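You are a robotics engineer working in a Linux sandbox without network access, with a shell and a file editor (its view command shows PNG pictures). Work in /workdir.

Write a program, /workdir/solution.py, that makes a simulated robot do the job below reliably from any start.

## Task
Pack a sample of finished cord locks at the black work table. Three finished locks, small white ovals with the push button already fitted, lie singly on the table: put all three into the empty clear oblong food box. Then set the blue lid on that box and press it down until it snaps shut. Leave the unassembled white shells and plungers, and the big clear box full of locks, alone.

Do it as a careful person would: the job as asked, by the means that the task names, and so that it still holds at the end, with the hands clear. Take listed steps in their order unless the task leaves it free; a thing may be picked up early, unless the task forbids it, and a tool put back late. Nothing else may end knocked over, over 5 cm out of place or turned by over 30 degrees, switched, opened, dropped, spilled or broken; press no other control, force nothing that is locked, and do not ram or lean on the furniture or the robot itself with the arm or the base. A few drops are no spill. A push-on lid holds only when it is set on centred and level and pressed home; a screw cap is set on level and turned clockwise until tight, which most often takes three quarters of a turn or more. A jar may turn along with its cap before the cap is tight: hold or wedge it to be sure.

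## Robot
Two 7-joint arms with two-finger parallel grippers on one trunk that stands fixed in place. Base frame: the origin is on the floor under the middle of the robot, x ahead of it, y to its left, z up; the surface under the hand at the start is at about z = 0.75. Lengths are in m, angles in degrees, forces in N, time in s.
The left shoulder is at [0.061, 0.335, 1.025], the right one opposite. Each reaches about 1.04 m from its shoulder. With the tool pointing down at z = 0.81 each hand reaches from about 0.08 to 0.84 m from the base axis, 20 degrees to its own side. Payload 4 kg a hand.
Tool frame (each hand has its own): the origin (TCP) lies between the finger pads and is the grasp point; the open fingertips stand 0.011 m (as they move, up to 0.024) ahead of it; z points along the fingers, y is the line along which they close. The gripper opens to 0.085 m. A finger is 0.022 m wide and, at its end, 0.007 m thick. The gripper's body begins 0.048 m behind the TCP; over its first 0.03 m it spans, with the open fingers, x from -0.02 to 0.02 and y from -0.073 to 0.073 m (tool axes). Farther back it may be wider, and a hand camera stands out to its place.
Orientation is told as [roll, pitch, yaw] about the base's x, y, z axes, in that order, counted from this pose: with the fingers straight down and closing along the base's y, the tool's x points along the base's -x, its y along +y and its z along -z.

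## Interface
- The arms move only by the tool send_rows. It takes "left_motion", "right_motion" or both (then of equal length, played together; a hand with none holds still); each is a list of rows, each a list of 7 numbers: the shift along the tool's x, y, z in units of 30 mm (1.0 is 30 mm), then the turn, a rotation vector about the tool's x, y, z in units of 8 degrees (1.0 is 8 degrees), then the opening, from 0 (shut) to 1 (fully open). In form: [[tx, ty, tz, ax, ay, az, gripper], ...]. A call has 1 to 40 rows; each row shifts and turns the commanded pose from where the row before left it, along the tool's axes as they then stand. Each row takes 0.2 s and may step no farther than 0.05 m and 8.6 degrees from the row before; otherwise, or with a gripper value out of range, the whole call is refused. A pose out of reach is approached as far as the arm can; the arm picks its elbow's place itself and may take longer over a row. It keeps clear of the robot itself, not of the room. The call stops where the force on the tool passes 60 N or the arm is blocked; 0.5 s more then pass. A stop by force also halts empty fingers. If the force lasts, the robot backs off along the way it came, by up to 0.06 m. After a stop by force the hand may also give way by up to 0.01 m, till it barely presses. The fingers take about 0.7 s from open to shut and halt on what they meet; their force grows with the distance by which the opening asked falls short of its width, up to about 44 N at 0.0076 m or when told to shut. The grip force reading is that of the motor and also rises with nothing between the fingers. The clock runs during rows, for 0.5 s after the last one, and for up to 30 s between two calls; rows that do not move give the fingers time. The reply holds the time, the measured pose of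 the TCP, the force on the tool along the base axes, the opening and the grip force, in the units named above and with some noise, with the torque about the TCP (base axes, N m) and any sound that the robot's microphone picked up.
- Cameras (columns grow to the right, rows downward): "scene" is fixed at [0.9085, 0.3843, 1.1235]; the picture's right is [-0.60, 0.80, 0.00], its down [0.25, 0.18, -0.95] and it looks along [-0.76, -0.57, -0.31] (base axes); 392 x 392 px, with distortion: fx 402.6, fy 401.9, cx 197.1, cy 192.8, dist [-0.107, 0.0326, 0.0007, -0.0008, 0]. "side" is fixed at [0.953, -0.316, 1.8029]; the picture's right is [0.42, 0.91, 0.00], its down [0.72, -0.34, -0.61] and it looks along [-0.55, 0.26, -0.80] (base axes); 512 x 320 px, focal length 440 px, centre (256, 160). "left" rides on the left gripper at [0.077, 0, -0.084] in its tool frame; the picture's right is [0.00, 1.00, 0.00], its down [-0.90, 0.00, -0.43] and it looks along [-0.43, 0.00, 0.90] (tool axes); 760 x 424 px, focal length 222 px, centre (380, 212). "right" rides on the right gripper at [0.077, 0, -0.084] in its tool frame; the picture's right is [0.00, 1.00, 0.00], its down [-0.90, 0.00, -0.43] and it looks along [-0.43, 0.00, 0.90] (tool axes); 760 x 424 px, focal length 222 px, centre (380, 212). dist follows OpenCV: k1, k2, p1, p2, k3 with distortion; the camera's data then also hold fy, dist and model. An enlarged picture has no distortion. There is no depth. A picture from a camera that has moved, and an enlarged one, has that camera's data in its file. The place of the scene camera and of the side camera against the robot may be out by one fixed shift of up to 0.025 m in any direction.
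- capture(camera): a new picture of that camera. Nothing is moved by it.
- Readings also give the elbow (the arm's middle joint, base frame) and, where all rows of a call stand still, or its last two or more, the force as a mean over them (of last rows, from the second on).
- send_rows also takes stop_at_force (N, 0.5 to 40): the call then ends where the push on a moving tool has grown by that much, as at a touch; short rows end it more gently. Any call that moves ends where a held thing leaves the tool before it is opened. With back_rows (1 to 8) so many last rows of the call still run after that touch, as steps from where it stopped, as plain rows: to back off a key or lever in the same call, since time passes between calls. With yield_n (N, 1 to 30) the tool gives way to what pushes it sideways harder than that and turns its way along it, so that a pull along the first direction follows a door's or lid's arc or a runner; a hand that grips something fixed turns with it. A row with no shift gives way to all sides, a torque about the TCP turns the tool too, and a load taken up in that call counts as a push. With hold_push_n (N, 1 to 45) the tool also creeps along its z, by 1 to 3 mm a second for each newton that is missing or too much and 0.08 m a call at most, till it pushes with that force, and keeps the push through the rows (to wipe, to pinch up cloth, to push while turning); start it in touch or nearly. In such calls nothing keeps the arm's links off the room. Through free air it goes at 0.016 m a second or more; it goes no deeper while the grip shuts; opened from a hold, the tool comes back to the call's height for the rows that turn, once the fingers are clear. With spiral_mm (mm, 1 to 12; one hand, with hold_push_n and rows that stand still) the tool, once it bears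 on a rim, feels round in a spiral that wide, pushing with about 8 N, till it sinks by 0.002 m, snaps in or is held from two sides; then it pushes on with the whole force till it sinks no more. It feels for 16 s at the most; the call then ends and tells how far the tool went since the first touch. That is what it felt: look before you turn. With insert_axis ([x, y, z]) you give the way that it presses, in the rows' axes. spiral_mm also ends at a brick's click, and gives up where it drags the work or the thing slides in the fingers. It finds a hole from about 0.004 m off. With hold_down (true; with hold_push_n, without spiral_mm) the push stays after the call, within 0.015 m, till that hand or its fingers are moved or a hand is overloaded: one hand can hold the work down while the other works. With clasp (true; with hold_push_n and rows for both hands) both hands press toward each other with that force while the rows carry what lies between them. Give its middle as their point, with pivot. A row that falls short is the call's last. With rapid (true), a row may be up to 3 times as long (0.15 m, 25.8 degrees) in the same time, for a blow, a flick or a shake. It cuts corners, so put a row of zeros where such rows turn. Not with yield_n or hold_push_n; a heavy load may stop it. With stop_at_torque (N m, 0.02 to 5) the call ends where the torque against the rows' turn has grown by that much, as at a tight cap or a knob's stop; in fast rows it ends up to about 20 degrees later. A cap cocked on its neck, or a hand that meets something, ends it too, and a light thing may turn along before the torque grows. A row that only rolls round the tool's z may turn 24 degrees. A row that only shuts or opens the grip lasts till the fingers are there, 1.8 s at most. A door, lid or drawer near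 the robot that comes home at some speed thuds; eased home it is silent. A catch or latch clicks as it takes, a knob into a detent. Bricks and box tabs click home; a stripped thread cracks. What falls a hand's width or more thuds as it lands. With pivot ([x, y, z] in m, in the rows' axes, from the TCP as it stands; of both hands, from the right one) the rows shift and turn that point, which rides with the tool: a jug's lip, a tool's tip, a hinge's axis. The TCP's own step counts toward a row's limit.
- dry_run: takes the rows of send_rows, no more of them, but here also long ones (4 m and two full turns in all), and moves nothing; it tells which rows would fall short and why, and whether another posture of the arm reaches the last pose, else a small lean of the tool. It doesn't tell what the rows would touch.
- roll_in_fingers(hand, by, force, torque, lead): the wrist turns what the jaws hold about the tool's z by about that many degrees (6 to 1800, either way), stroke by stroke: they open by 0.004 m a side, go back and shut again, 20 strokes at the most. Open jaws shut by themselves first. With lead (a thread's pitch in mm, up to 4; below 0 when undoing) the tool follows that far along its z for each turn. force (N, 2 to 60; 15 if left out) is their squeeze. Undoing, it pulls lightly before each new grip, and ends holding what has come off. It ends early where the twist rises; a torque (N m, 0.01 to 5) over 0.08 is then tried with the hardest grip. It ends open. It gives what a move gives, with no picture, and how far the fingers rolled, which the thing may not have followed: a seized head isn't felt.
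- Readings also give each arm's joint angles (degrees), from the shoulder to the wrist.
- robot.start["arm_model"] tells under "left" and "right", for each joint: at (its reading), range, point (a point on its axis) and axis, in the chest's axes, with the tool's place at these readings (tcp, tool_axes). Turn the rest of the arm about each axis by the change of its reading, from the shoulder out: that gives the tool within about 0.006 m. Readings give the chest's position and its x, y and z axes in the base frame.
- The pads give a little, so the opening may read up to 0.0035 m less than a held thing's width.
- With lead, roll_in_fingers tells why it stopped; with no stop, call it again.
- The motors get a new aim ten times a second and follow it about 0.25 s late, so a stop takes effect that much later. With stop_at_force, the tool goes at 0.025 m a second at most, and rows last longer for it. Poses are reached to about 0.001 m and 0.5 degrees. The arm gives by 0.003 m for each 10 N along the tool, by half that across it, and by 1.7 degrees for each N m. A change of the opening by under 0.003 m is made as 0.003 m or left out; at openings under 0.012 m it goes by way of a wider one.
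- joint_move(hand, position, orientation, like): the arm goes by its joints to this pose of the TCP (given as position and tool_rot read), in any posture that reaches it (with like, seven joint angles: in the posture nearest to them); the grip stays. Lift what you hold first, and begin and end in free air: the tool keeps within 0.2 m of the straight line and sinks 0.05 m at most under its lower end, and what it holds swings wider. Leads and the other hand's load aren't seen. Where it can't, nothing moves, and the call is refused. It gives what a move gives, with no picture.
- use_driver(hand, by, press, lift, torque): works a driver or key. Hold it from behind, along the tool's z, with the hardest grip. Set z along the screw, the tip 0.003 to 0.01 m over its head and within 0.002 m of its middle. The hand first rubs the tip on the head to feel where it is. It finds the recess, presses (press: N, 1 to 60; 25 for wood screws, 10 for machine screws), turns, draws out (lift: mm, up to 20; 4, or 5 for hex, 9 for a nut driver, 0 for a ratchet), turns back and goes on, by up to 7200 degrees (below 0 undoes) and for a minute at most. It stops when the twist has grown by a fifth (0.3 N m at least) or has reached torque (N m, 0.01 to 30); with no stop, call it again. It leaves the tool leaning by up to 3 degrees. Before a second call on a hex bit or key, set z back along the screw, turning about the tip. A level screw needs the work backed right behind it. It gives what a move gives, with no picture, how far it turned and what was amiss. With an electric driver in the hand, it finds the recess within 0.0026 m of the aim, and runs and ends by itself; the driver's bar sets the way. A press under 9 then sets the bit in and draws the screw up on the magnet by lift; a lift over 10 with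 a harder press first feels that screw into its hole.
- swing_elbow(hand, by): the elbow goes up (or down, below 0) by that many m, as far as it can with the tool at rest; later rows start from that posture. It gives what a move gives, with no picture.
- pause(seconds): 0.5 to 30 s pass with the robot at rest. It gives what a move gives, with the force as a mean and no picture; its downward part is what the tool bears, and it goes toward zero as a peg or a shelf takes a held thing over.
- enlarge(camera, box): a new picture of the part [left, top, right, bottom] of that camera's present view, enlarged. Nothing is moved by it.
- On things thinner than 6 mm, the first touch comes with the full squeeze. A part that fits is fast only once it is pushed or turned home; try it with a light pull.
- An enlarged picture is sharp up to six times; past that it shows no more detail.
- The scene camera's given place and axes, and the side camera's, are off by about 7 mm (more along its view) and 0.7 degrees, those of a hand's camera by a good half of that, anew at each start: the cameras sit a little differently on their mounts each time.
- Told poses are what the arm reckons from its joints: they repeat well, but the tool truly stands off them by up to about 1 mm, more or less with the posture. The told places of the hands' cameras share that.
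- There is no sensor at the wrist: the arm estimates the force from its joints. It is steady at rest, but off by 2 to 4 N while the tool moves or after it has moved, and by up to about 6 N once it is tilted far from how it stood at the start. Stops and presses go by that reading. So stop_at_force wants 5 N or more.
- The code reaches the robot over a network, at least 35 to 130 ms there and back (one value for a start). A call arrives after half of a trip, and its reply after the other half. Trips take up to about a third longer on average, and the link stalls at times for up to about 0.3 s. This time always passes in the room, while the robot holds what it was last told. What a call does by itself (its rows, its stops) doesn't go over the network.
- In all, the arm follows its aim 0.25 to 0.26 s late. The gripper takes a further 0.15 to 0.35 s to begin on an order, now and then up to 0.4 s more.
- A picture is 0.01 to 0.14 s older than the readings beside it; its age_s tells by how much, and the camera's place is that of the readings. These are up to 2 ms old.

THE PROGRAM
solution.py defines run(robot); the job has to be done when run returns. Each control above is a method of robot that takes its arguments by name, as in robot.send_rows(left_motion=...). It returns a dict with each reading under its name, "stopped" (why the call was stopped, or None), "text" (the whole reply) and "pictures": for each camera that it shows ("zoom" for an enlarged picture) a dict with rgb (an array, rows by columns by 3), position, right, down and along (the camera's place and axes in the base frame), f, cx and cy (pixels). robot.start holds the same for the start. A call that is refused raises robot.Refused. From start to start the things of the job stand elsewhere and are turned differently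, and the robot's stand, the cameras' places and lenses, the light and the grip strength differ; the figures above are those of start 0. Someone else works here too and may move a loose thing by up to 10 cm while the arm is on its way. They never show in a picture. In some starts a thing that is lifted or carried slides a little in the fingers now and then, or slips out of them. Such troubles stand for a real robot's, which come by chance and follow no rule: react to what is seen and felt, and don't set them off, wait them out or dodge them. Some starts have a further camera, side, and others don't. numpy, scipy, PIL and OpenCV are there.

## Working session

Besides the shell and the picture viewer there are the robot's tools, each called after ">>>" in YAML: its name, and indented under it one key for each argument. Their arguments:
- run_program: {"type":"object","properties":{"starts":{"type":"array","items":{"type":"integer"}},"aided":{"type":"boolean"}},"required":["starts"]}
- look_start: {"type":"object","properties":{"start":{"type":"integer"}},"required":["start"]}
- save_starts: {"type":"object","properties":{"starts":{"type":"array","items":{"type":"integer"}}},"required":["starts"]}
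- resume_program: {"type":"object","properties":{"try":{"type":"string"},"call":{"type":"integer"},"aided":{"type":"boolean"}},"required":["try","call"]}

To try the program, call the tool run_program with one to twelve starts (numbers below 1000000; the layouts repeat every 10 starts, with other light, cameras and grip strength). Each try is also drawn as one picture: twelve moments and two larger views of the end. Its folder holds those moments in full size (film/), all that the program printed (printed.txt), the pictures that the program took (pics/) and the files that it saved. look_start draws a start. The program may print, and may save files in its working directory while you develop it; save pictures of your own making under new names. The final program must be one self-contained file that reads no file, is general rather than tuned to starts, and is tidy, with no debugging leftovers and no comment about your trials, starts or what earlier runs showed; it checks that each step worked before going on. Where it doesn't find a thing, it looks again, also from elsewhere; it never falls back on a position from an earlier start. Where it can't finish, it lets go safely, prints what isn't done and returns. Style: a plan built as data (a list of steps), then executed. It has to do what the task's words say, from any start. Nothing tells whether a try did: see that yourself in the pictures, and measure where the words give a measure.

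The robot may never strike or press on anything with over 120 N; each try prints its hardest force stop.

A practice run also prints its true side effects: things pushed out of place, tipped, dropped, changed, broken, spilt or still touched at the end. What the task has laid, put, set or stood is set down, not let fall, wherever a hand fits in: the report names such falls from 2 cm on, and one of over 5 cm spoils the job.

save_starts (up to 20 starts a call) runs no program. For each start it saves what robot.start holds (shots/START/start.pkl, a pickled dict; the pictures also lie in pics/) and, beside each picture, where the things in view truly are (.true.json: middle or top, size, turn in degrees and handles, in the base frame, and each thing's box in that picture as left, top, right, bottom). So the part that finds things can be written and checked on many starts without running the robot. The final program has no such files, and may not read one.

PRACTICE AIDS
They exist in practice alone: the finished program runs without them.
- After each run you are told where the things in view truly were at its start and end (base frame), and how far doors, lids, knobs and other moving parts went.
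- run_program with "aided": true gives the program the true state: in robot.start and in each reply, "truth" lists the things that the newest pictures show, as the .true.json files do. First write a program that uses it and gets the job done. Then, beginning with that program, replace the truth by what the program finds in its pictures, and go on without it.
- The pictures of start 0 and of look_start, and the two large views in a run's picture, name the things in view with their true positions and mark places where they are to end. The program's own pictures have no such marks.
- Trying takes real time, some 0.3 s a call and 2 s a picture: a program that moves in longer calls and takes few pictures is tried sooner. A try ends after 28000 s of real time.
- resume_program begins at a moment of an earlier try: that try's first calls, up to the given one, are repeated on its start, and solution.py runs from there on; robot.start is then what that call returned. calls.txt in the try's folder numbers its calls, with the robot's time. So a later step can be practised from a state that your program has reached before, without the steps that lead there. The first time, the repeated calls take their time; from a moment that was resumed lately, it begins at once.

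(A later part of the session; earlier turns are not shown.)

```bash
cd /workdir; mkdir -p dbg; python3 -c "
from PIL import Image
import pickle,numpy as np
for cam in ['left','right']:
    ims=[pickle.load(open(f'shots/{s}/start.pkl','rb'))['pictures'][cam]['rgb'] for s in range(1,7)]
    Image.fromarray(np.vstack([np.hstack(ims[i:i+2]) for i in range(0,6,2)])).save(f'dbg/m_{cam}.png')
ims=[pickle.load(open(f'shots/{s}/start.pkl','rb'))['pictures']['scene']['rgb'] for s in range(12)]
print([i.shape for i in ims])
Image.fromarray(np.vstack([np.hstack(ims[i:i+4]) for i in range(0,12,4)])).save(f'dbg/m_scene.png')
"; python3 -c "
import json,glob
names={}
for f in glob.glob('/workdir/shots/*/pics/*.true.json'):
    for o in json.load(open(f))['things']:
        if '/shots/3/' in f or o['name'] not in names: names[o['name']]=o
for k,v in names.items(): print(v)
"
```

```text
[(392, 392, 3), (392, 392, 3), (392, 392, 3), (392, 392, 3), (392, 392, 3), (392, 392, 3), (392, 392, 3), (392, 392, 3), (392, 392, 3), (392, 392, 3), (392, 392, 3), (392, 392, 3)]
{'name': 'finished cord lock', 'centre': [0.41, -0.16, 0.754], 'size': [0.024, 0.007, 0.017], 'yaw': 90.0, 'tilt': 90, 'foot_top_z': [0.75, 0.757], 'box': [206, 130, 223, 141]}
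{'name': 'lidded box', 'centre': [0.541, -0.047, 0.78], 'size': [0.162, 0.09, 0.061], 'yaw': -95.0, 'tilt': 0, 'foot_top_z': [0.75, 0.811], 'box': [233, 186, 332, 244]}
{'name': 'lid', 'centre': [0.51, 0.17, 0.763], 'size': [0.17, 0.098, 0.017], 'yaw': 90.0, 'tilt': 3, 'foot_top_z': [0.75, 0.777], 'box': [361, 165, 456, 219]}
{'name': 'cord lock button', 'centre': [0.497, -0.18, 0.754], 'moves': 'slides', 'axis': [-1.0, 0.0, 0.0], 'now': -0.0, 'shut_open': [0.0, 0.004], 'box': [213, 181, 224, 189]}
{'name': 'bench scale tare button', 'centre': [0.634, -0.135, 0.769], 'handles': [[0.634, -0.135, 0.771]], 'moves': 'slides', 'axis': [0.0, 0.0, -1.0], 'now': -0.0, 'shut_open': [0.0, 0.002], 'box': [252, 247, 261, 255]}
{'name': 'parts scoop', 'centre': [0.698, -0.212, 0.771], 'size': [0.219, 0.075, 0.041], 'yaw': -180.0, 'tilt': 0, 'foot_top_z': [0.75, 0.791], 'handles': [[0.633, -0.213, 0.775]]}
{'name': 'spring stock bag', 'centre': [0.672, -0.395, 0.761], 'corners': [[0.606, -0.353, 0.765], [0.612, -0.446, 0.765], [0.738, -0.437, 0.765], [0.731, -0.343, 0.765]], 'top_z': 0.772}
{'name': 'bench scale', 'centre': [0.72, -0.08, 0.759], 'size': [0.17, 0.22, 0.018], 'yaw': -90.0, 'tilt': 0, 'foot_top_z': [0.75, 0.768], 'box': [252, 293, 328, 320]}
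{'name': 'shell stock bag', 'centre': [0.669, -0.501, 0.766], 'corners': [[0.6, -0.541, 0.755], [0.734, -0.548, 0.772], [0.716, -0.461, 0.796], [0.611, -0.452, 0.781]], 'top_z': 0.796}
{'name': 'clear cup', 'centre': [0.805, -0.415, 0.785], 'size': [0.068, 0.066, 0.07], 'yaw': 90.0, 'tilt': 0, 'foot_top_z': [0.75, 0.82]}
{'name': 'work lamp', 'centre': [0.83, 0.061, 0.978], 'size': [0.17, 0.374, 0.456], 'yaw': 0.0, 'tilt': 0, 'foot_top_z': [0.75, 1.206], 'box': [297, 0, 433, 115]}
{'name': 'purple cord bag', 'centre': [0.826, -0.267, 0.785], 'corners': [[0.766, -0.212, 0.811], [0.766, -0.322, 0.835], [0.886, -0.322, 0.835], [0.886, -0.212, 0.774]], 'top_z': 0.835, 'box': [436, 139, 512, 215]}
{'name': 'long lilac cord', 'centre': [0.826, -0.264, 0.782], 'corners': [[0.78, -0.269, 0.777], [0.827, -0.307, 0.789], [0.879, -0.266, 0.755], [0.828, -0.22, 0.767]], 'top_z': 0.789, 'box': [453, 160, 499, 192]}
{'name': 'work lamp switch', 'centre': [0.877, 0.133, 0.772], 'handles': [[0.877, 0.133, 0.775]], 'moves': 'slides', 'axis': [0.0, 0.0, -1.0], 'now': -0.0, 'shut_open': [0.0, 0.002]}
```

View /workdir/dbg/m_left.png

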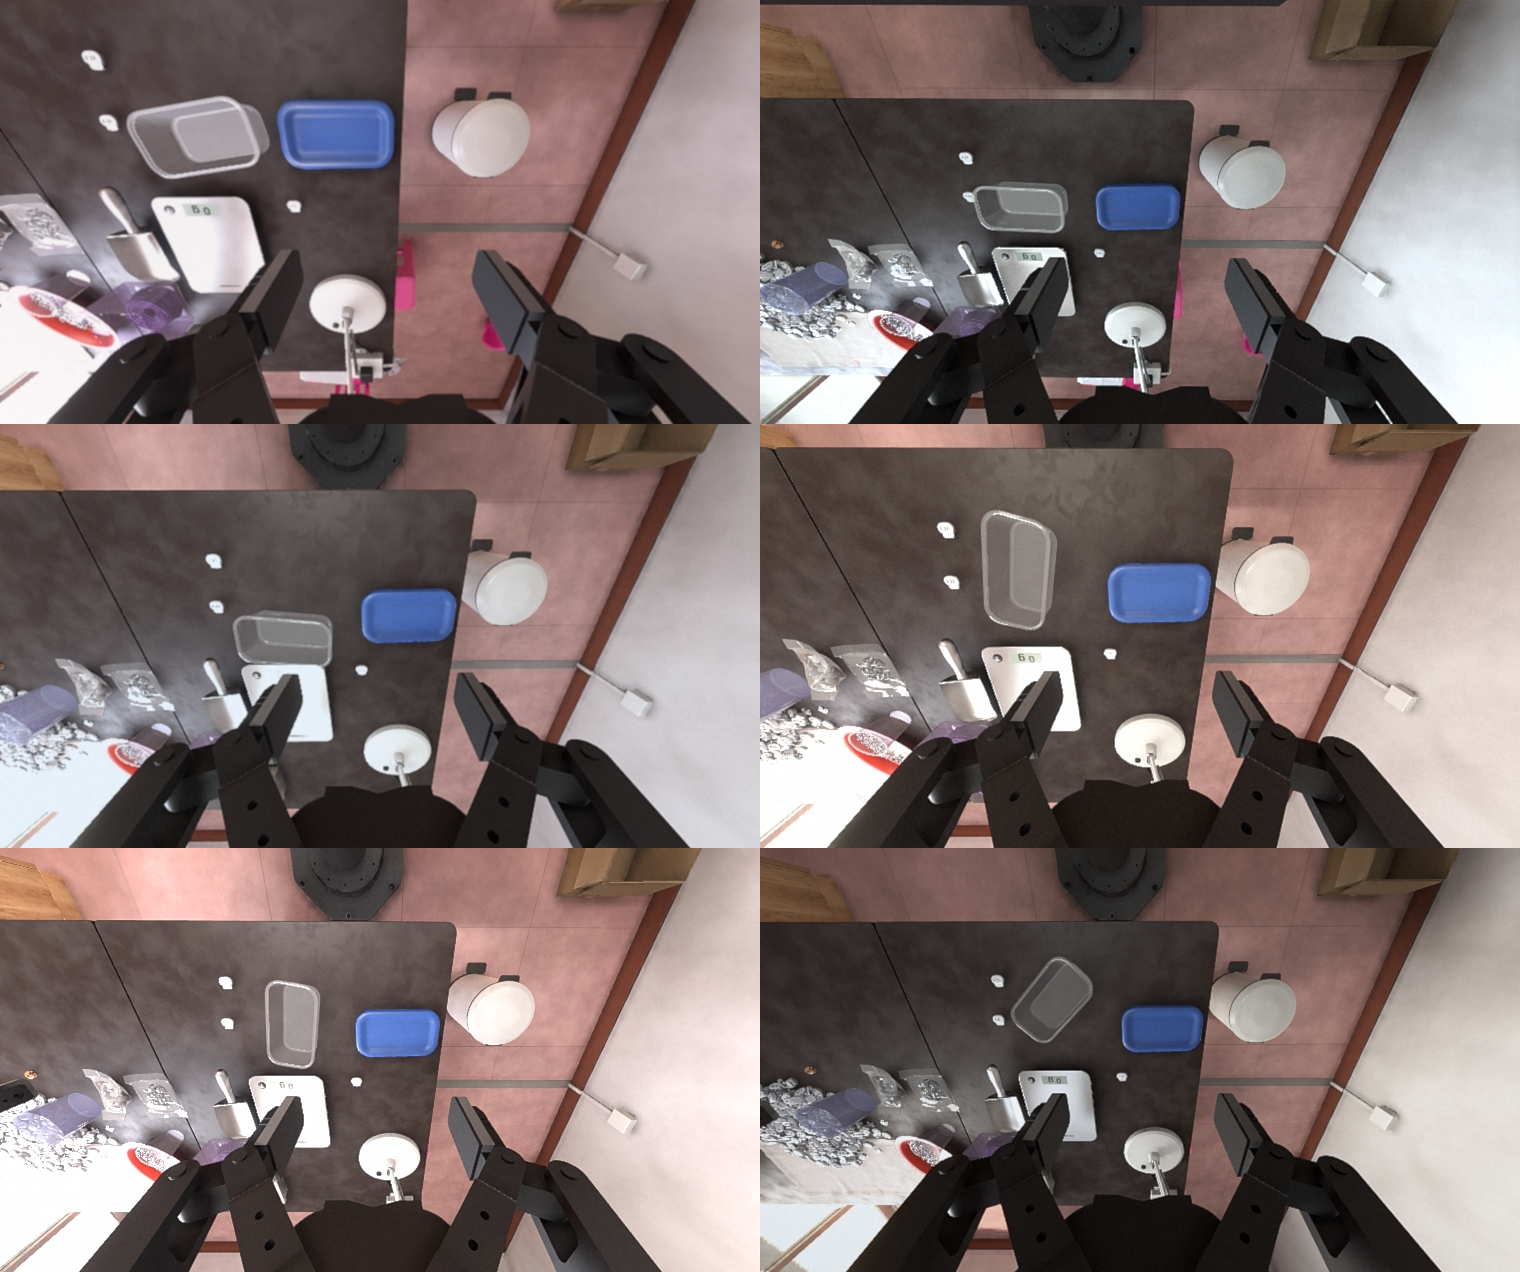

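View /workdir/dbg/m_right.png

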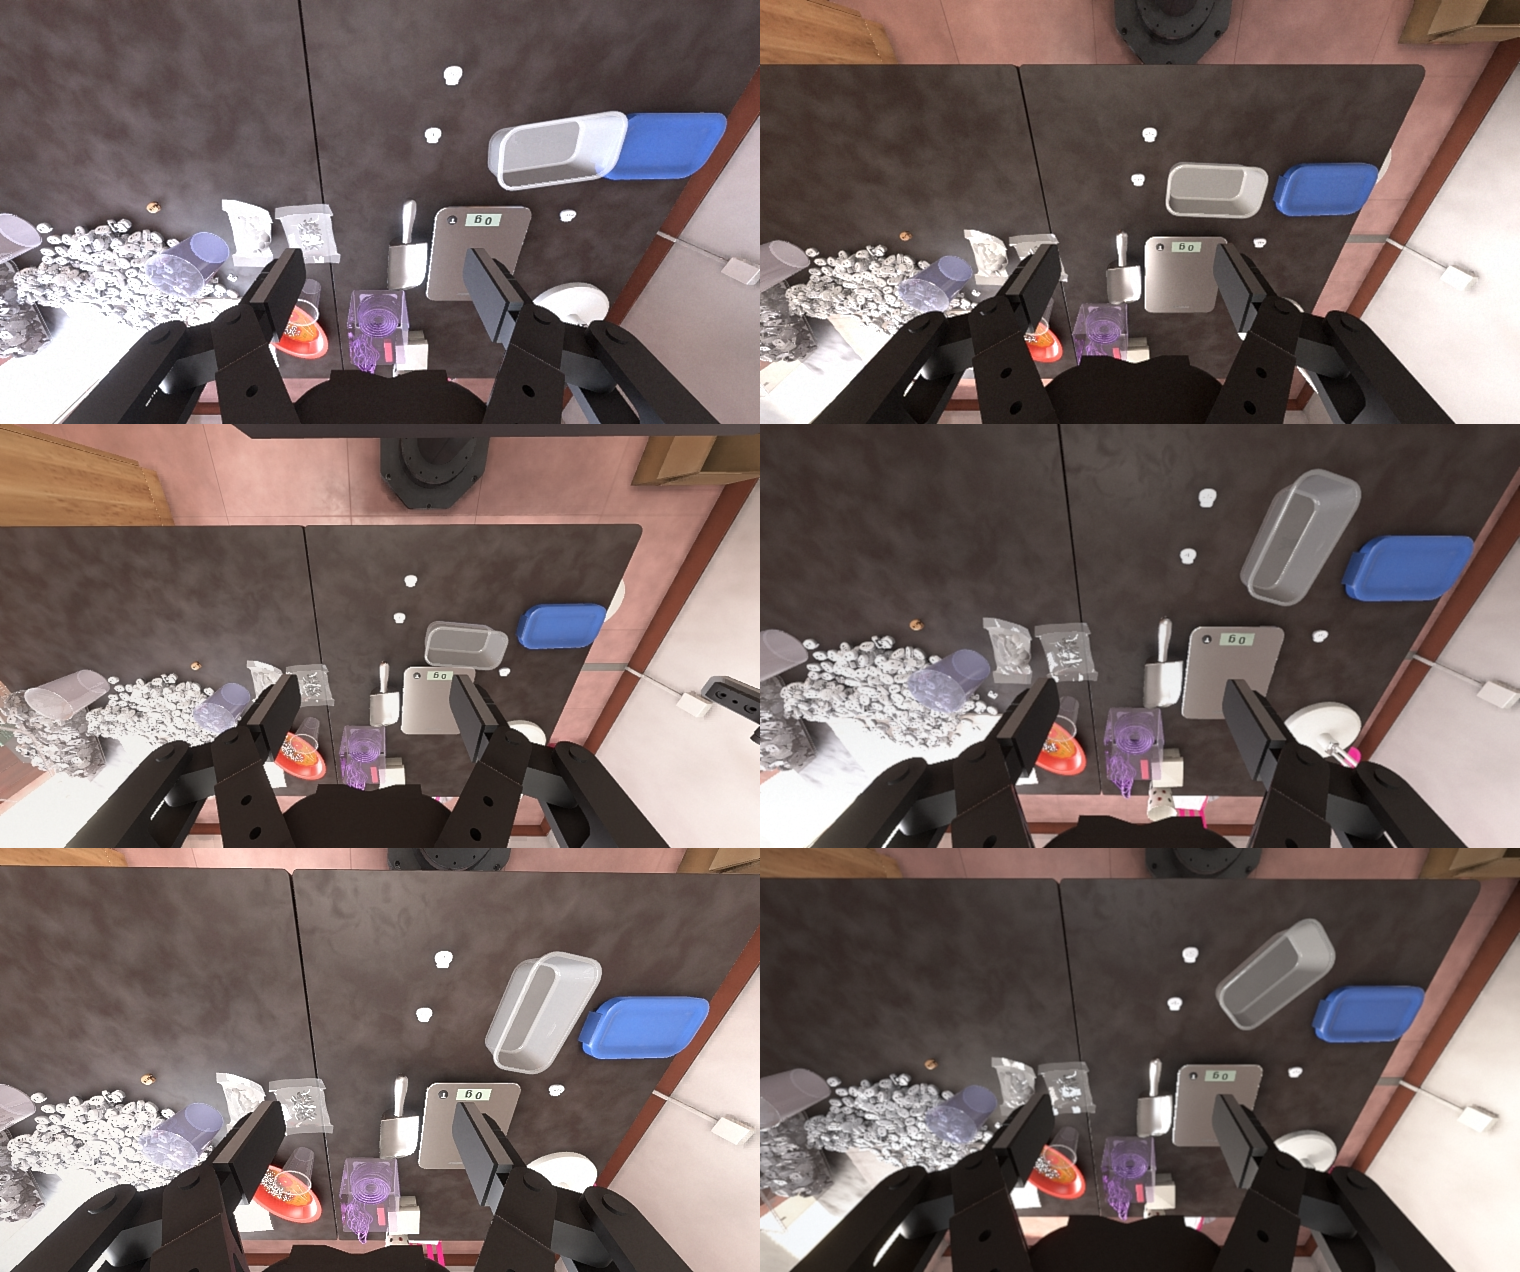

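View /workdir/dbg/m_scene.png

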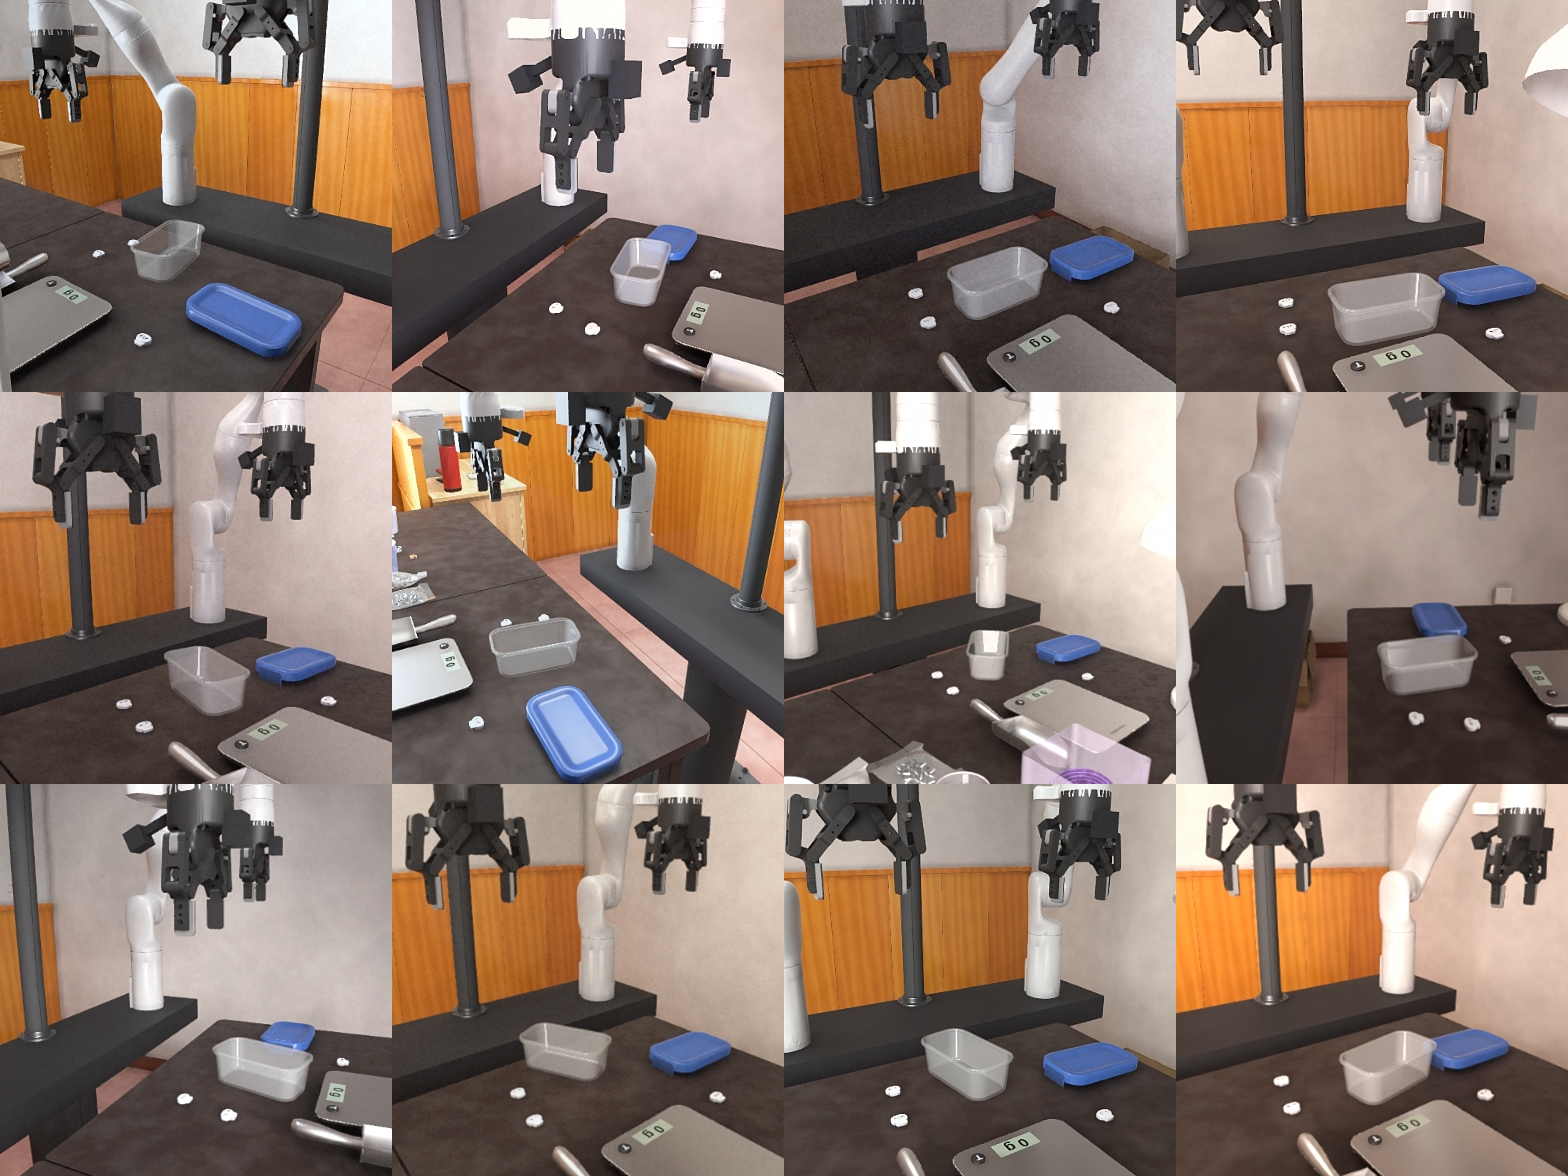

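```bash
mkdir -p /workdir/dev; cd /workdir; cat > dev/base.py <<'EOF'
import numpy as np, cv2, pickle, time
from scipy.spatial.transform import Rotation as Rot
R0 = np.diag([-1.0, 1.0, -1.0])
def rpy(r=0,p=0,y=0):
    return Rot.from_euler('xyz',[r,p,y],degrees=True).as_matrix() @ R0
def to_rpy(R):
    return Rot.from_matrix(R@R0.T).as_euler('xyz',degrees=True)
class Bot:
    def __init__(s, robot):
        s.r=robot; s.last=robot.start; s.grip={h:min(1,robot.start[h+'_gripper_width']/0.085) for h in('left','right')}; s.n=0
    def pose(s,h):
        return np.array(s.last[h+'_position']), rpy(*s.last[h+'_tool_rot'])
    def rows(s,h,wps,step=0.04,turn=8.0,n=None):
        p,R=s.pose(h); rows=[]
        for (q,Q,g) in wps:
            q=np.array(q,float); Q=R if Q is None else Q
            rv=Rot.from_matrix(R.T@Q).as_rotvec()
            k=n or max(1,int(np.ceil(max(np.linalg.norm(q-p)/step,np.degrees(np.linalg.norm(rv))/turn))))
            d=(q-p)/k
            for i in range(k):
                rows.append([*(R.T@d/0.03),*(np.degrees(rv)/k/8),g])
                R=R@Rot.from_rotvec(rv/k).as_matrix()
            p=q
        return [[float(v) for v in r] for r in rows]
    def move(s,h,p,R=None,g=None,step=0.04,turn=8.0,still=0,**kw):
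        if g is not None: s.grip[h]=g
        rows=s.rows(h,[(p,R,s.grip[h])],step,turn)+[[0]*6+[s.grip[h]]]*still
        for i in range(0,len(rows),40):
            s.last=s.r.send_rows(**{h+'_motion':rows[i:i+40]},**kw)
            if s.last['stopped']: break
        s.show(h,'move %s'%np.round(p,4)); return s.last
    def hold(s,h,g,n=1,**kw):
        s.grip[h]=g
        s.last=s.r.send_rows(**{h+'_motion':[[0]*6+[g]]*n},**kw); s.show(h,'grip %.2f'%g); return s.last
    def show(s,h,t=''):
        l=s.last
        print(t,'|',l['time_s'],h,l[h+'_position'],l[h+'_tool_rot'],'F',l[h+'_wrist_force'],'M',l[h+'_moment'],'w',l[h+'_gripper_width'],l[h+'_grip_force'],'stop',l['stopped'],{k:v for k,v in l.items() if 'sound' in k or 'heard' in k})
    def snap(s,cam,name,box=None):
        r=s.r.capture(camera=cam) if box is None else s.r.enlarge(camera=cam,box=box)
        pic=r['pictures'][cam if box is None else 'zoom']
        pickle.dump({'pic':pic,'truth':r.get('truth'),'read':{k:v for k,v in r.items() if k not in('pictures','truth')}},open(name+'.pkl','wb'))
        cv2.imwrite(name+'.png',pic['rgb'][:,:,::-1]); return r
    def truth(s,name,rep=None):
        t=(rep or s.r.start)['truth']
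        if isinstance(t,dict): t=t['things']
        return [o for o in t if o['name']==name]
EOF
cat > dev/e1.py <<'EOF'
def run(robot):
    b=Bot(robot)
    print(robot.start.keys()); print(str(robot.start['truth'])[:600])
    lid=np.array(b.truth('lid')[0]['centre']); box=np.array(b.truth('lidded box')[0]['centre'])
    r=b.move('left',[lid[0],lid[1],0.85],rpy(0,0,0))
    print(r['text']); print(r.keys(), r['pictures'].keys())
    r=b.snap('left','a_top'); print(r['text']); print(r.keys())
    r=b.snap('left','a_topz',[230,60,530,230]); print(r['text'], r['pictures']['zoom']['rgb'].shape)
    b.move('left',[lid[0]-0.03,lid[1],0.82],rpy(0,-40,0))
    b.snap('left','b_side'); b.snap('left','b_sidez',[180,80,580,300])
    b.move('left',[lid[0]-0.03,lid[1],0.90],rpy(0,0,0))
    b.move('left',[lid[0],lid[1]-0.09,0.82],rpy(0,0,0))
    b.snap('left','c_tab'); b.snap('left','c_tabz',[280,80,580,250])
    b.move('left',[lid[0],lid[1]-0.09,0.90],rpy(0,0,0))
    b.move('left',[0.58,0.03,0.83],rpy(0,0,0))
    b.snap('left','d_lock'); b.snap('left','d_lockz',[320,150,440,230])
    b.move('left',[0.45,0.25,1.0],rpy(0,0,0))
    b.move('right',[box[0],box[1],0.88],rpy(0,0,10))
    b.snap('right','e_box'); b.snap('right','e_boxz',[230,0,530,300])
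    b.snap('scene','f_scenez',[170,260,320,380])
    b.snap('scene','g_scenez',[120,205,220,295])
EOF
cat dev/base.py dev/e1.py > solution.py
```

```text
(no output)
```

>>> run_program:
  starts: [0]
  aided: true

```text
start 0: the program ran to its end; ended at 18 s after 20 calls; force stops 0; side effects: none; picture: runs/002_start0/film.png
truly, at the start (base frame, m): finished cord lock middle [0.58, 0.03, 0.754], turned 90.0 degrees; lidded box middle [0.381, -0.09, 0.78], turned -170.0 degrees; finished cord lock middle [0.44, -0.23, 0.754], turned 90.0 degrees; finished cord lock middle [0.36, -0.21, 0.754], turned 90.0 degrees; cord lock button middle [0.447, -0.23, 0.754], slid to -0.0 (shut 0.0, open 0.004); bench scale tare button middle [0.584, -0.185, 0.769], slid to -0.0 (shut 0.0, open 0.002); cord lock button middle [0.367, -0.21, 0.754], slid to -0.0 (shut 0.0, open 0.004); parts scoop middle [0.648, -0.262, 0.771], turned -180.0 degrees; lid middle [0.46, 0.121, 0.763], turned 90.0 degrees; spring stock bag middle [0.622, -0.445, 0.761]; bench scale middle [0.67, -0.13, 0.759], turned -90.0 degrees; cord lock button middle [0.587, 0.03, 0.754], slid to -0.0 (shut 0.0, open 0.004); shell stock bag middle [0.619, -0.551, 0.766]; clear cup middle [0.755, -0.465, 0.785], turned 90.0 degrees; purple cord bag middle [0.826, -0.317, 0.785]; long lilac cord middle [0.826, -0.314, 0.782]
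truly, at the end (base frame, m): finished cord lock middle [0.58, 0.03, 0.754], turned 90.0 degrees; lidded box middle [0.381, -0.09, 0.78], turned -170.0 degrees; finished cord lock middle [0.44, -0.23, 0.754], turned 90.0 degrees; finished cord lock middle [0.36, -0.21, 0.754], turned 90.0 degrees; cord lock button middle [0.367, -0.21, 0.754], slid to -0.0 (shut 0.0, open 0.004); cord lock button middle [0.447, -0.23, 0.754], slid to -0.0 (shut 0.0, open 0.004); bench scale tare button middle [0.584, -0.185, 0.769], slid to -0.0 (shut 0.0, open 0.002); lid middle [0.46, 0.121, 0.763], turned 90.0 degrees; cord lock button middle [0.587, 0.03, 0.754], slid to -0.0 (shut 0.0, open 0.004); bench scale middle [0.67, -0.13, 0.759], turned -90.0 degrees; parts scoop middle [0.648, -0.262, 0.771], turned -180.0 degrees; spring stock bag middle [0.622, -0.445, 0.761]; work lamp middle [0.83, 0.011, 0.978], turned 0.0 degrees
truly, parts that move: cord lock button slides from 0 (shut) to 4 (open) mm: -0 at the start, -0 to -0 on the way, -0 at the end; bench scale tare button slides from 0 (shut) to 2 (open) mm: -0 at the start, -0 to -0 on the way, -0 at the end; work lamp switch slides from 0 (shut) to 2 (open) mm: -0 at the start, -0 to -0 on the way, -0 at the end
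6  0.121 0.85 ] | 2.0 left [0.4606, 0.1206, 0.8496] [-0.1, 0.0, 0.1] F [-1.2, 0.4, 1.8] M [0.0, -0.07, 0.13] w 0.0851 0.1 stop None {}
time_s: 2.0
left_position: [0.4606, 0.1206, 0.8496]
left_tool_rot: [-0.1, 0.0, 0.1]
left_wrist_force: [-1.2, 0.4, 1.8]
left_moment: [0.0, -0.07, 0.13]
left_gripper_width: 0.0851
left_grip_force: 0.1
left_joint angles: [11.5, 35.3, -23.9, 101.1, 18.5, 47.5, 135.9]
left_elbow: [0.297, 0.2881, 1.3698]
right_position: [0.4677, -0.2783, 1.038]
right_tool_rot: [0.0, 0.0, 0.0]
right_wrist_force: [-0.2, -0.4, -0.7]
right_moment: [0.0, -0.06, -0.1]
right_gripper_width: 0.0851
right_grip_force: 0.0
right_joint angles: [-38.8, 32.4, -75.2, 89.1, 31.5, 82.8, 141.8]
right_elbow: [0.225, -0.4762, 1.383]
left joints allow a turn about the tool's z of: [80.0, -360.0]
chest position: [0.0001, 0.0, 1.0249]
chest axes: [[1.0, 0.0, 0.0], [0.0, 1.0, 0.0], [0.0, 0.0, 1.0]]
dict_keys(['stopped', 'text', 'time_s', 'left_position', 'left_tool_rot', 'left_wrist_force', 'left_moment', 'left_gripper_width', 'left_grip_force', 'left_joint angles', 'left_elbow', 'right_position', 'right_tool_rot', 'right_wrist_force', 'right_moment', 'right_gripper_width', 'right_grip_force', 'right_joint angles', 'right_elbow', "left joints allow a turn about the tool's z of", 'chest position', 'chest axes', 'truth', 'pictures']) dict_keys([])
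taken
dict_keys(['stopped', 'text', 'taken', 'truth', 'pictures'])
2.49 times; it has an f, cx and cy of its own (424, 760, 3)
move [0.43  0.121 0.82 ] | 4.7 left [0.4292, 0.1214, 0.821] [0.0, -40.2, 0.0] F [-0.4, -2.0, 1.9] M [0.21, 0.38, 0.28] w 0.0851 0.1 stop None {}
move [0.43  0.121 0.9  ] | 7.7 left [0.4307, 0.1207, 0.9005] [0.0, -0.1, -0.3] F [-1.5, -0.9, 1.2] M [0.35, -0.19, 0.12] w 0.0851 0.0 stop None {}
move [0.46  0.031 0.82 ] | 9.3 left [0.4598, 0.0308, 0.8182] [0.1, 0.2, 0.3] F [-0.4, -0.7, 0.9] M [0.21, -0.2, -0.01] w 0.0851 0.1 stop None {}
move [0.46  0.031 0.9  ] | 10.8 left [0.4597, 0.0318, 0.9012] [-0.1, 0.0, -0.3] F [-1.4, 0.2, -1.2] M [0.24, -0.14, 0.15] w 0.0851 0.0 stop None {}
move [0.58 0.03 0.83] | 12.2 left [0.5807, 0.0304, 0.8292] [0.1, 0.4, 0.2] F [-1.7, -0.7, 0.2] M [0.2, -0.19, -0.03] w 0.0851 0.0 stop None {}
move [0.45 0.25 1.  ] | 14.8 left [0.4484, 0.2501, 1.0001] [-0.1, -0.5, 0.1] F [1.1, -2.5, 0.9] M [0.51, 0.17, -0.28] w 0.0851 0.1 stop None {}
move [ 0.381 -0.09   0.88 ] | 17.6 right [0.3809, -0.09, 0.8801] [0.0, -0.2, 9.7] F [0.5, -0.4, 0.2] M [0.05, 0.03, -0.2] w 0.0851 0.0 stop None {}
```

```bash
cd /workdir; ls -R runs/002_start0 | head -80; cat runs/002_start0/calls.txt | cut -c1-200; head -c 1500 runs/002_start0/printed.txt
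cat > dev/mont.py <<'EOF'
import sys, cv2, numpy as np
def mont(files,out,cols=2,scale=1.0):
    ims=[cv2.imread(f) if isinstance(f,str) else f for f in files]
    ims=[cv2.resize(i,None,fx=scale,fy=scale,interpolation=cv2.INTER_AREA if scale<1 else cv2.INTER_CUBIC) for i in ims]
    h=max(i.shape[0] for i in ims); w=max(i.shape[1] for i in ims)
    rows=(len(ims)+cols-1)//cols
    M=np.zeros((rows*h,cols*w,3),np.uint8)
    for k,i in enumerate(ims): M[k//cols*h:k//cols*h+i.shape[0],k%cols*w:k%cols*w+i.shape[1]]=i
    cv2.imwrite(out,M)
if __name__=='__main__':
    mont(sys.argv[4:],sys.argv[1],int(sys.argv[2]),float(sys.argv[3]))
EOF
```

```text
runs/002_start0:
a_top.pkl
a_top.png
a_topz.pkl
a_topz.png
b_side.pkl
b_side.png
b_sidez.pkl
b_sidez.png
c_tab.pkl
c_tab.png
c_tabz.pkl
c_tabz.png
calls.txt
d_lock.pkl
d_lock.png
d_lockz.pkl
d_lockz.png
e_box.pkl
e_box.png
e_boxz.pkl
e_boxz.png
f_scenez.pkl
f_scenez.png
film
film.png
g_scenez.pkl
g_scenez.png
pics
printed.txt
solution.py

runs/002_start0/film:
00_0s.png
01_0s.png
02_8s.png
03_8s.png
04_8s.png
05_8s.png
06_15s.png
07_15s.png
08_15s.png
09_15s.png
10_18s.png
11_18s.png

runs/002_start0/pics:
000_left.json
000_left.png
000_right.json
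000_right.png
000_scene.json
000_scene.png
000_side.json
000_side.png
002_left.json
002_left.png
003_zoom.json
003_zoom.png
005_left.json
005_left.png
006_zoom.json
006_zoom.png
010_left.json
010_left.png
011_zoom.json
011_zoom.png
014_left.json
014_left.png
015_zoom.json
015_zoom.png
019_right.json
019_right.png
020_zoom.json
020_zoom.png
021_zoom.json
021_zoom.png
022_zoom.json
022_zoom.png
1 2.0 s send_rows
2 2.1 s capture
3 2.2 s enlarge
4 4.7 s send_rows
5 4.8 s capture
6 5.0 s enlarge
7 7.7 s send_rows
8 9.3 s send_rows
9 9.4 s capture
10 9.5 s enlarge
11 10.8 s send_rows
12 12.2 s send_rows
13 12.3 s capture
14 12.4 s enlarge
15 14.8 s send_rows
16 17.6 s send_rows
17 17.7 s capture
18 17.9 s enlarge
19 18.0 s enlarge
20 18.1 s enlarge
dict_keys(['stopped', 'text', 'time_s', 'left_position', 'left_tool_rot', 'left_wrist_force', 'left_moment', 'left_gripper_width', 'left_grip_force', 'left_joint angles', 'left_elbow', 'right_position', 'right_tool_rot', 'right_wrist_force', 'right_moment', 'right_gripper_width', 'right_grip_force', 'right_joint angles', 'right_elbow', 'chest position', 'chest axes', 'truth', 'pictures', 'arm_model'])
[{'name': 'finished cord lock', 'centre': [0.58, 0.03, 0.754], 'size': [0.024, 0.007, 0.017], 'yaw': 90.0, 'tilt': 90, 'foot_top_z': [0.75, 0.757]}, {'name': 'lidded box', 'centre': [0.381, -0.09, 0.78], 'size': [0.162, 0.09, 0.061], 'yaw': -170.0, 'tilt': 0, 'foot_top_z': [0.75, 0.811]}, {'name': 'finished cord lock', 'centre': [0.44, -0.23, 0.754], 'size': [0.024, 0.007, 0.017], 'yaw': 90.0, 'tilt': 90, 'foot_top_z': [0.75, 0.757]}, {'name': 'finished cord lock', 'centre': [0.36, -0.21, 0.754], 'size': [0.024, 0.007, 0.017], 'yaw': 90.0, 'tilt': 90, 'foot_top_z': [0.75, 0.757]}, {'name': 'co
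move [0.46  0.121 0.85 ] | 2.0 left [0.4606, 0.1206, 0.8496] [-0.1, 0.0, 0.1] F [-1.2, 0.4, 1.8] M [0.0, -0.07, 0.13] w 0.0851 0.1 stop None {}
time_s: 2.0
left_position: [0.4606, 0.1206, 0.8496]
left_tool_rot: [-0.1, 0.0, 0.1]
left_wrist_force: [-1.2, 0.4, 1.8]
left_moment: [0.0, -0.07, 0.13]
left_gripper_width: 0.0851
left_grip_force: 0.1
left_joint angles: [11.5, 35.3, -23.9, 101.1, 18.5, 47.5, 135.9]
left_elbow: [0.297, 0.2881, 1.3698]
right_position: [0.4677, -0.2783, 1.038]
right_too
```

```bash
cd /workdir; R=runs/002_start0; python3 dev/mont.py dbg/m.png 2 1 $R/a_top.png $R/a_topz.png $R/b_side.png $R/b_sidez.png $R/c_tab.png $R/c_tabz.png;  python3 dev/mont.py dbg/m2.png 2 1 $R/d_lock.png $R/d_lockz.png $R/e_box.png $R/e_boxz.png $R/f_scenez.png $R/g_scenez.png
```

```text
(no output)
```

View /workdir/dbg/m.png

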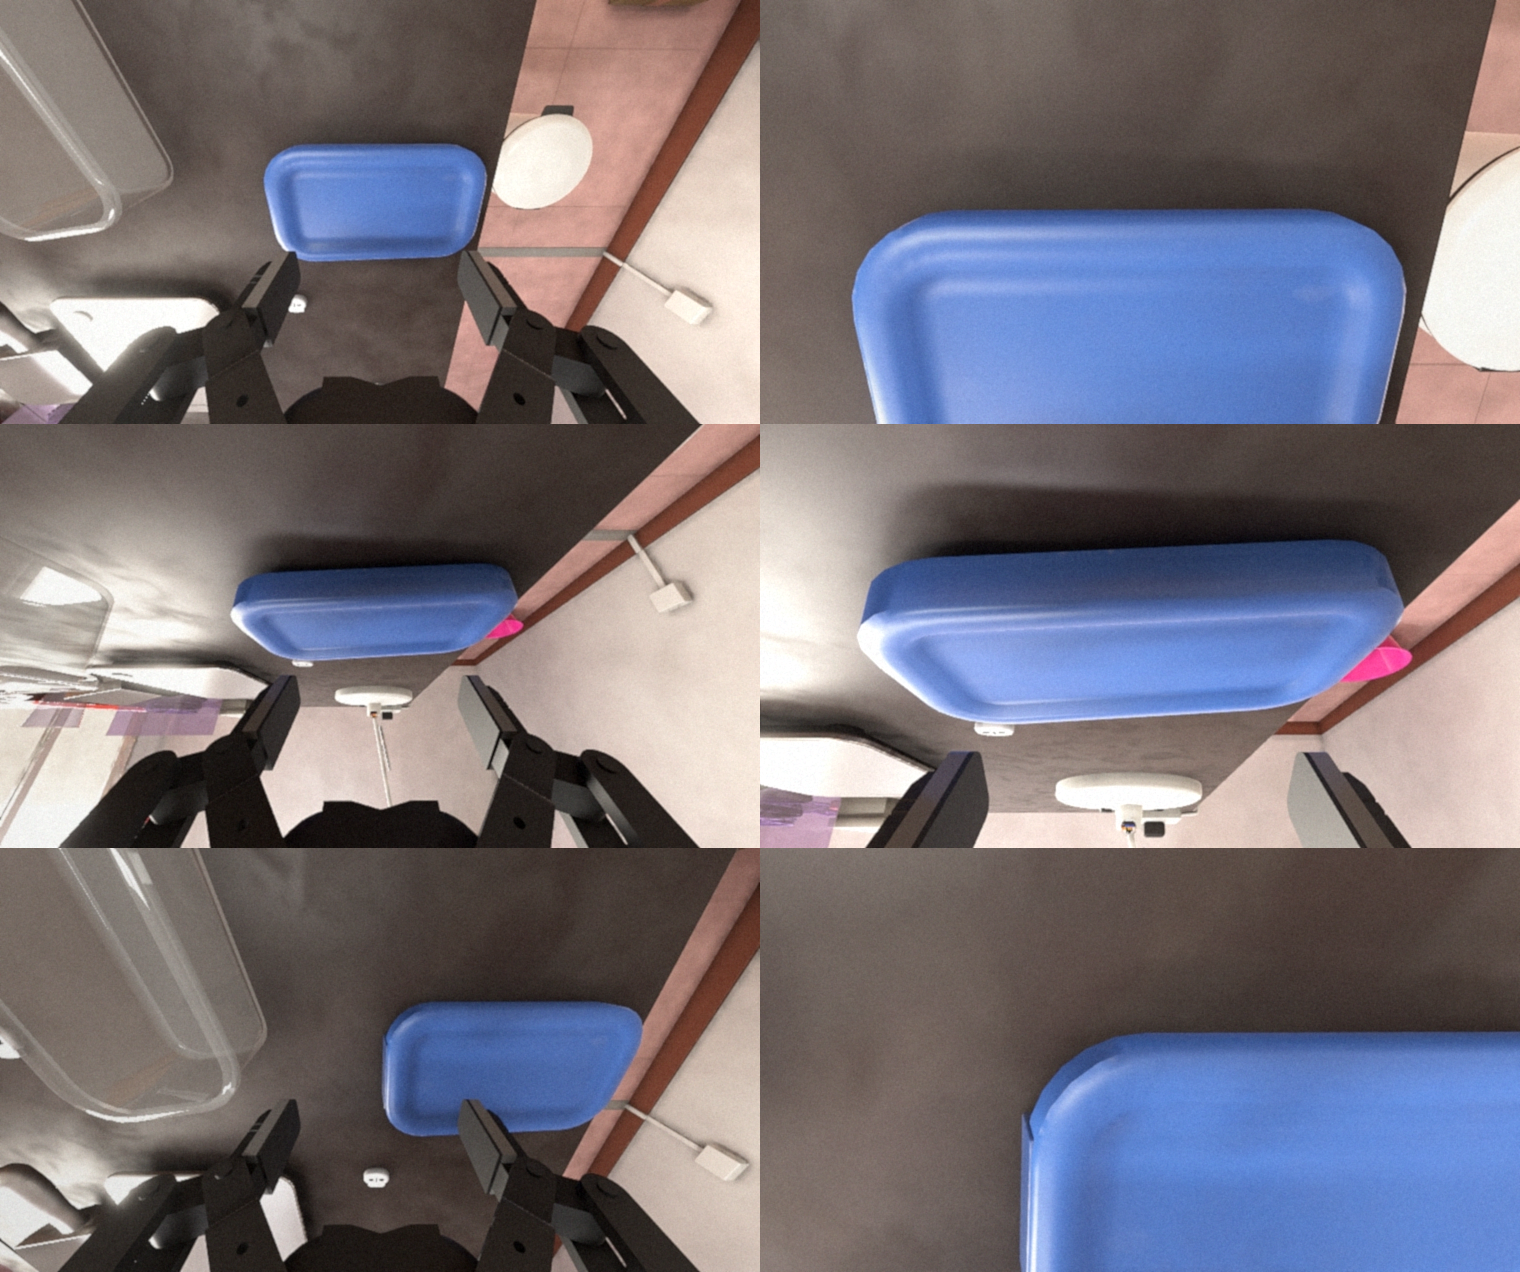

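View /workdir/dbg/m2.png

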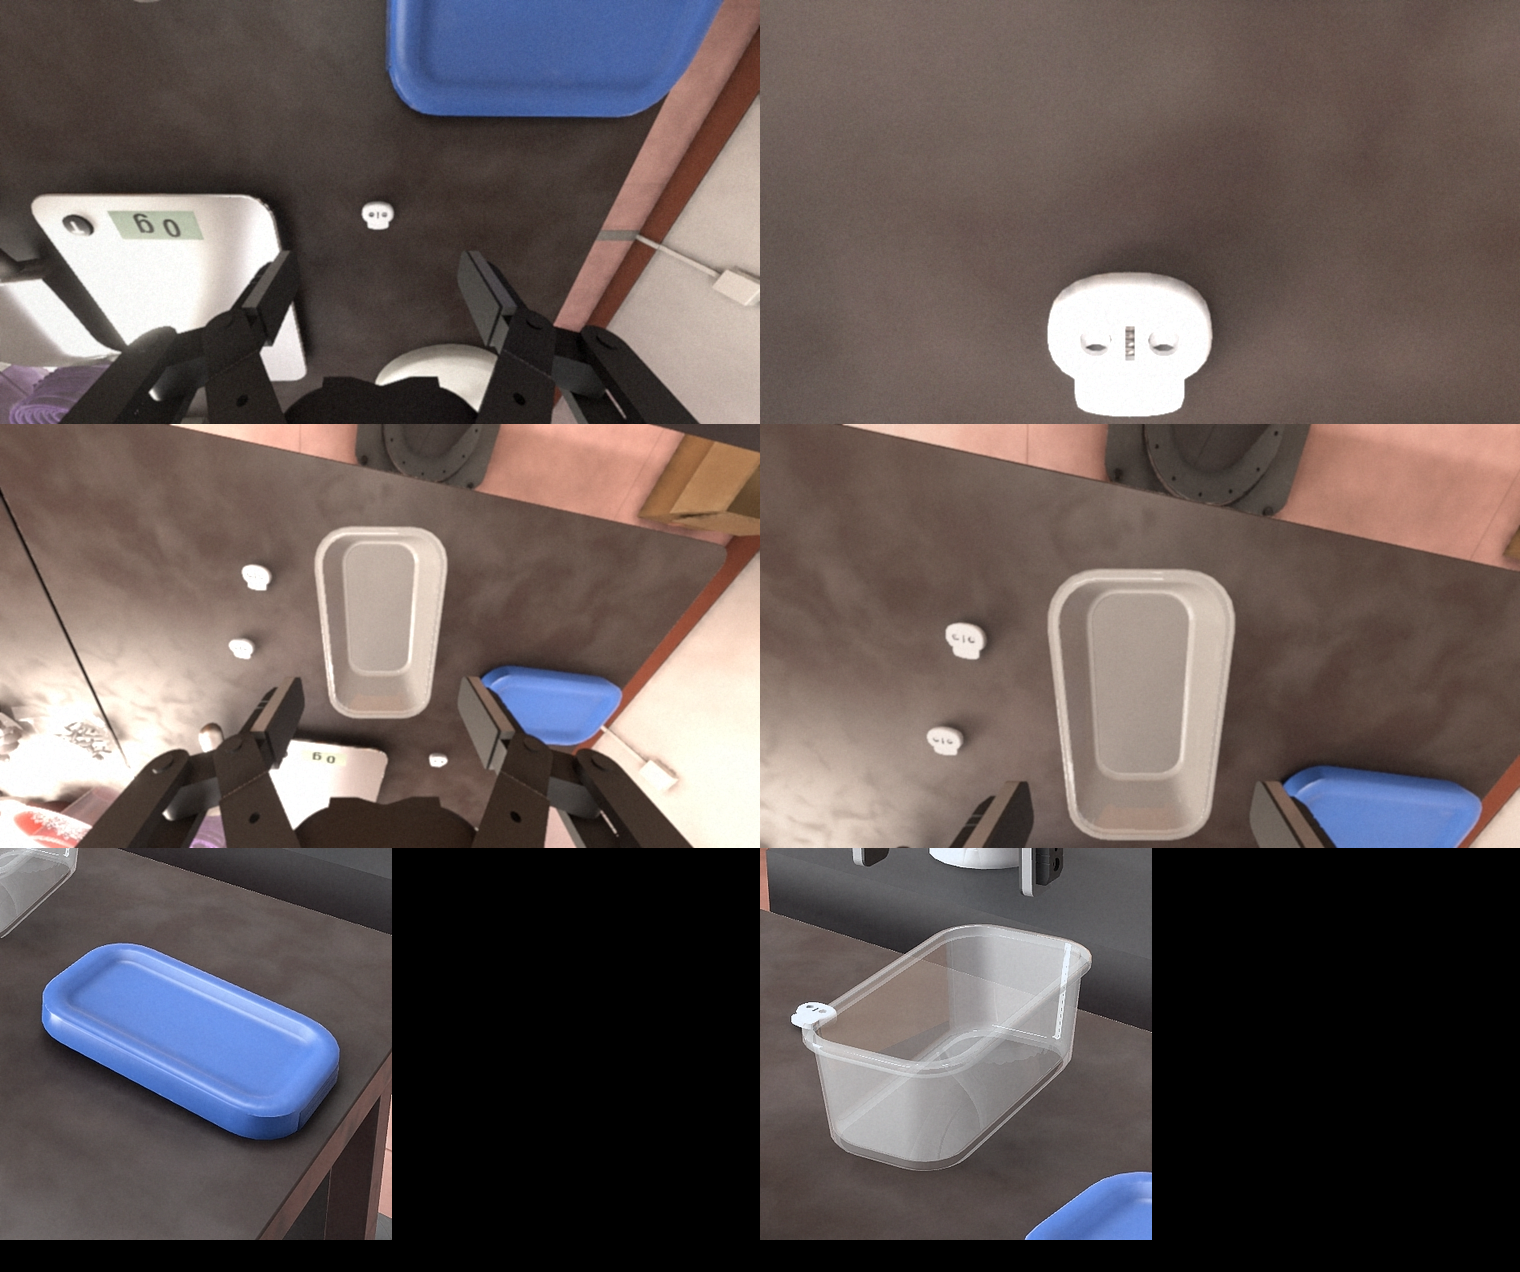

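```bash
cd /workdir; cat > dev/e2.py <<'EOF'
def touch(b,h,x,y,z0,z1,R,f=6):
    b.move(h,[x,y,z0],R,still=2)
    r=b.move(h,[x,y,z1],R,step=0.002,stop_at_force=f)
    print('   TOUCH',round(x,4),round(y,4),r[h+'_position'],r[h+'_wrist_force'],r[h+'_gripper_width'],r['stopped'])
    b.move(h,[x,y,z0],R)
    return r
def run(robot):
    b=Bot(robot)
    lid=np.array(b.truth('lid')[0]['centre'])
    R=rpy(0,0,0)
    b.move('left',[0.34,0.1,0.85],R)
    for g in (1,0.7,0.5,0.35,0.2,0):
        b.hold('left',g,2)
        r=touch(b,'left',0.34,0.1,0.785,0.75,R)
    print(r['text'])
    R=rpy(0,0,90)
    b.move('left',[0.34,0.1,0.82],R)
    b.move('left',[lid[0],lid[1],0.82],R)
    for dx in (0,-0.02,-0.025,-0.028,-0.031,-0.034,-0.038,-0.044):
        touch(b,'left',lid[0]+dx,lid[1],0.805,0.775,R)
    R=rpy(0,0,0)
    for dy in (-0.08,-0.07,-0.06,-0.05,0.05,0.06,0.07,0.08):
        touch(b,'left',lid[0],lid[1]+dy,0.808,0.775,R)
    b.move('left',[0.45,0.1,0.9],R,g=1)
    b.move('left',[0.46,0.2,0.85],rpy(0,-40,-90))
    b.move('left',[0.46,0.22,0.80],rpy(0,-50,-90))
    b.snap('left','a'); b.snap('left','az',[230,120,530,300])
    b.move('left',[0.46,0.22,0.9],rpy(0,0,0))
    b.move('right',[0.5,-0.05,0.95],rpy(0,0,60))
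    b.move('right',[0.5,-0.02,0.85],rpy(0,-20,100))
    b.snap('right','b'); b.snap('right','bz',[280,180,480,300])
EOF
cat dev/base.py dev/e2.py > solution.py
```

```text
(no output)
```

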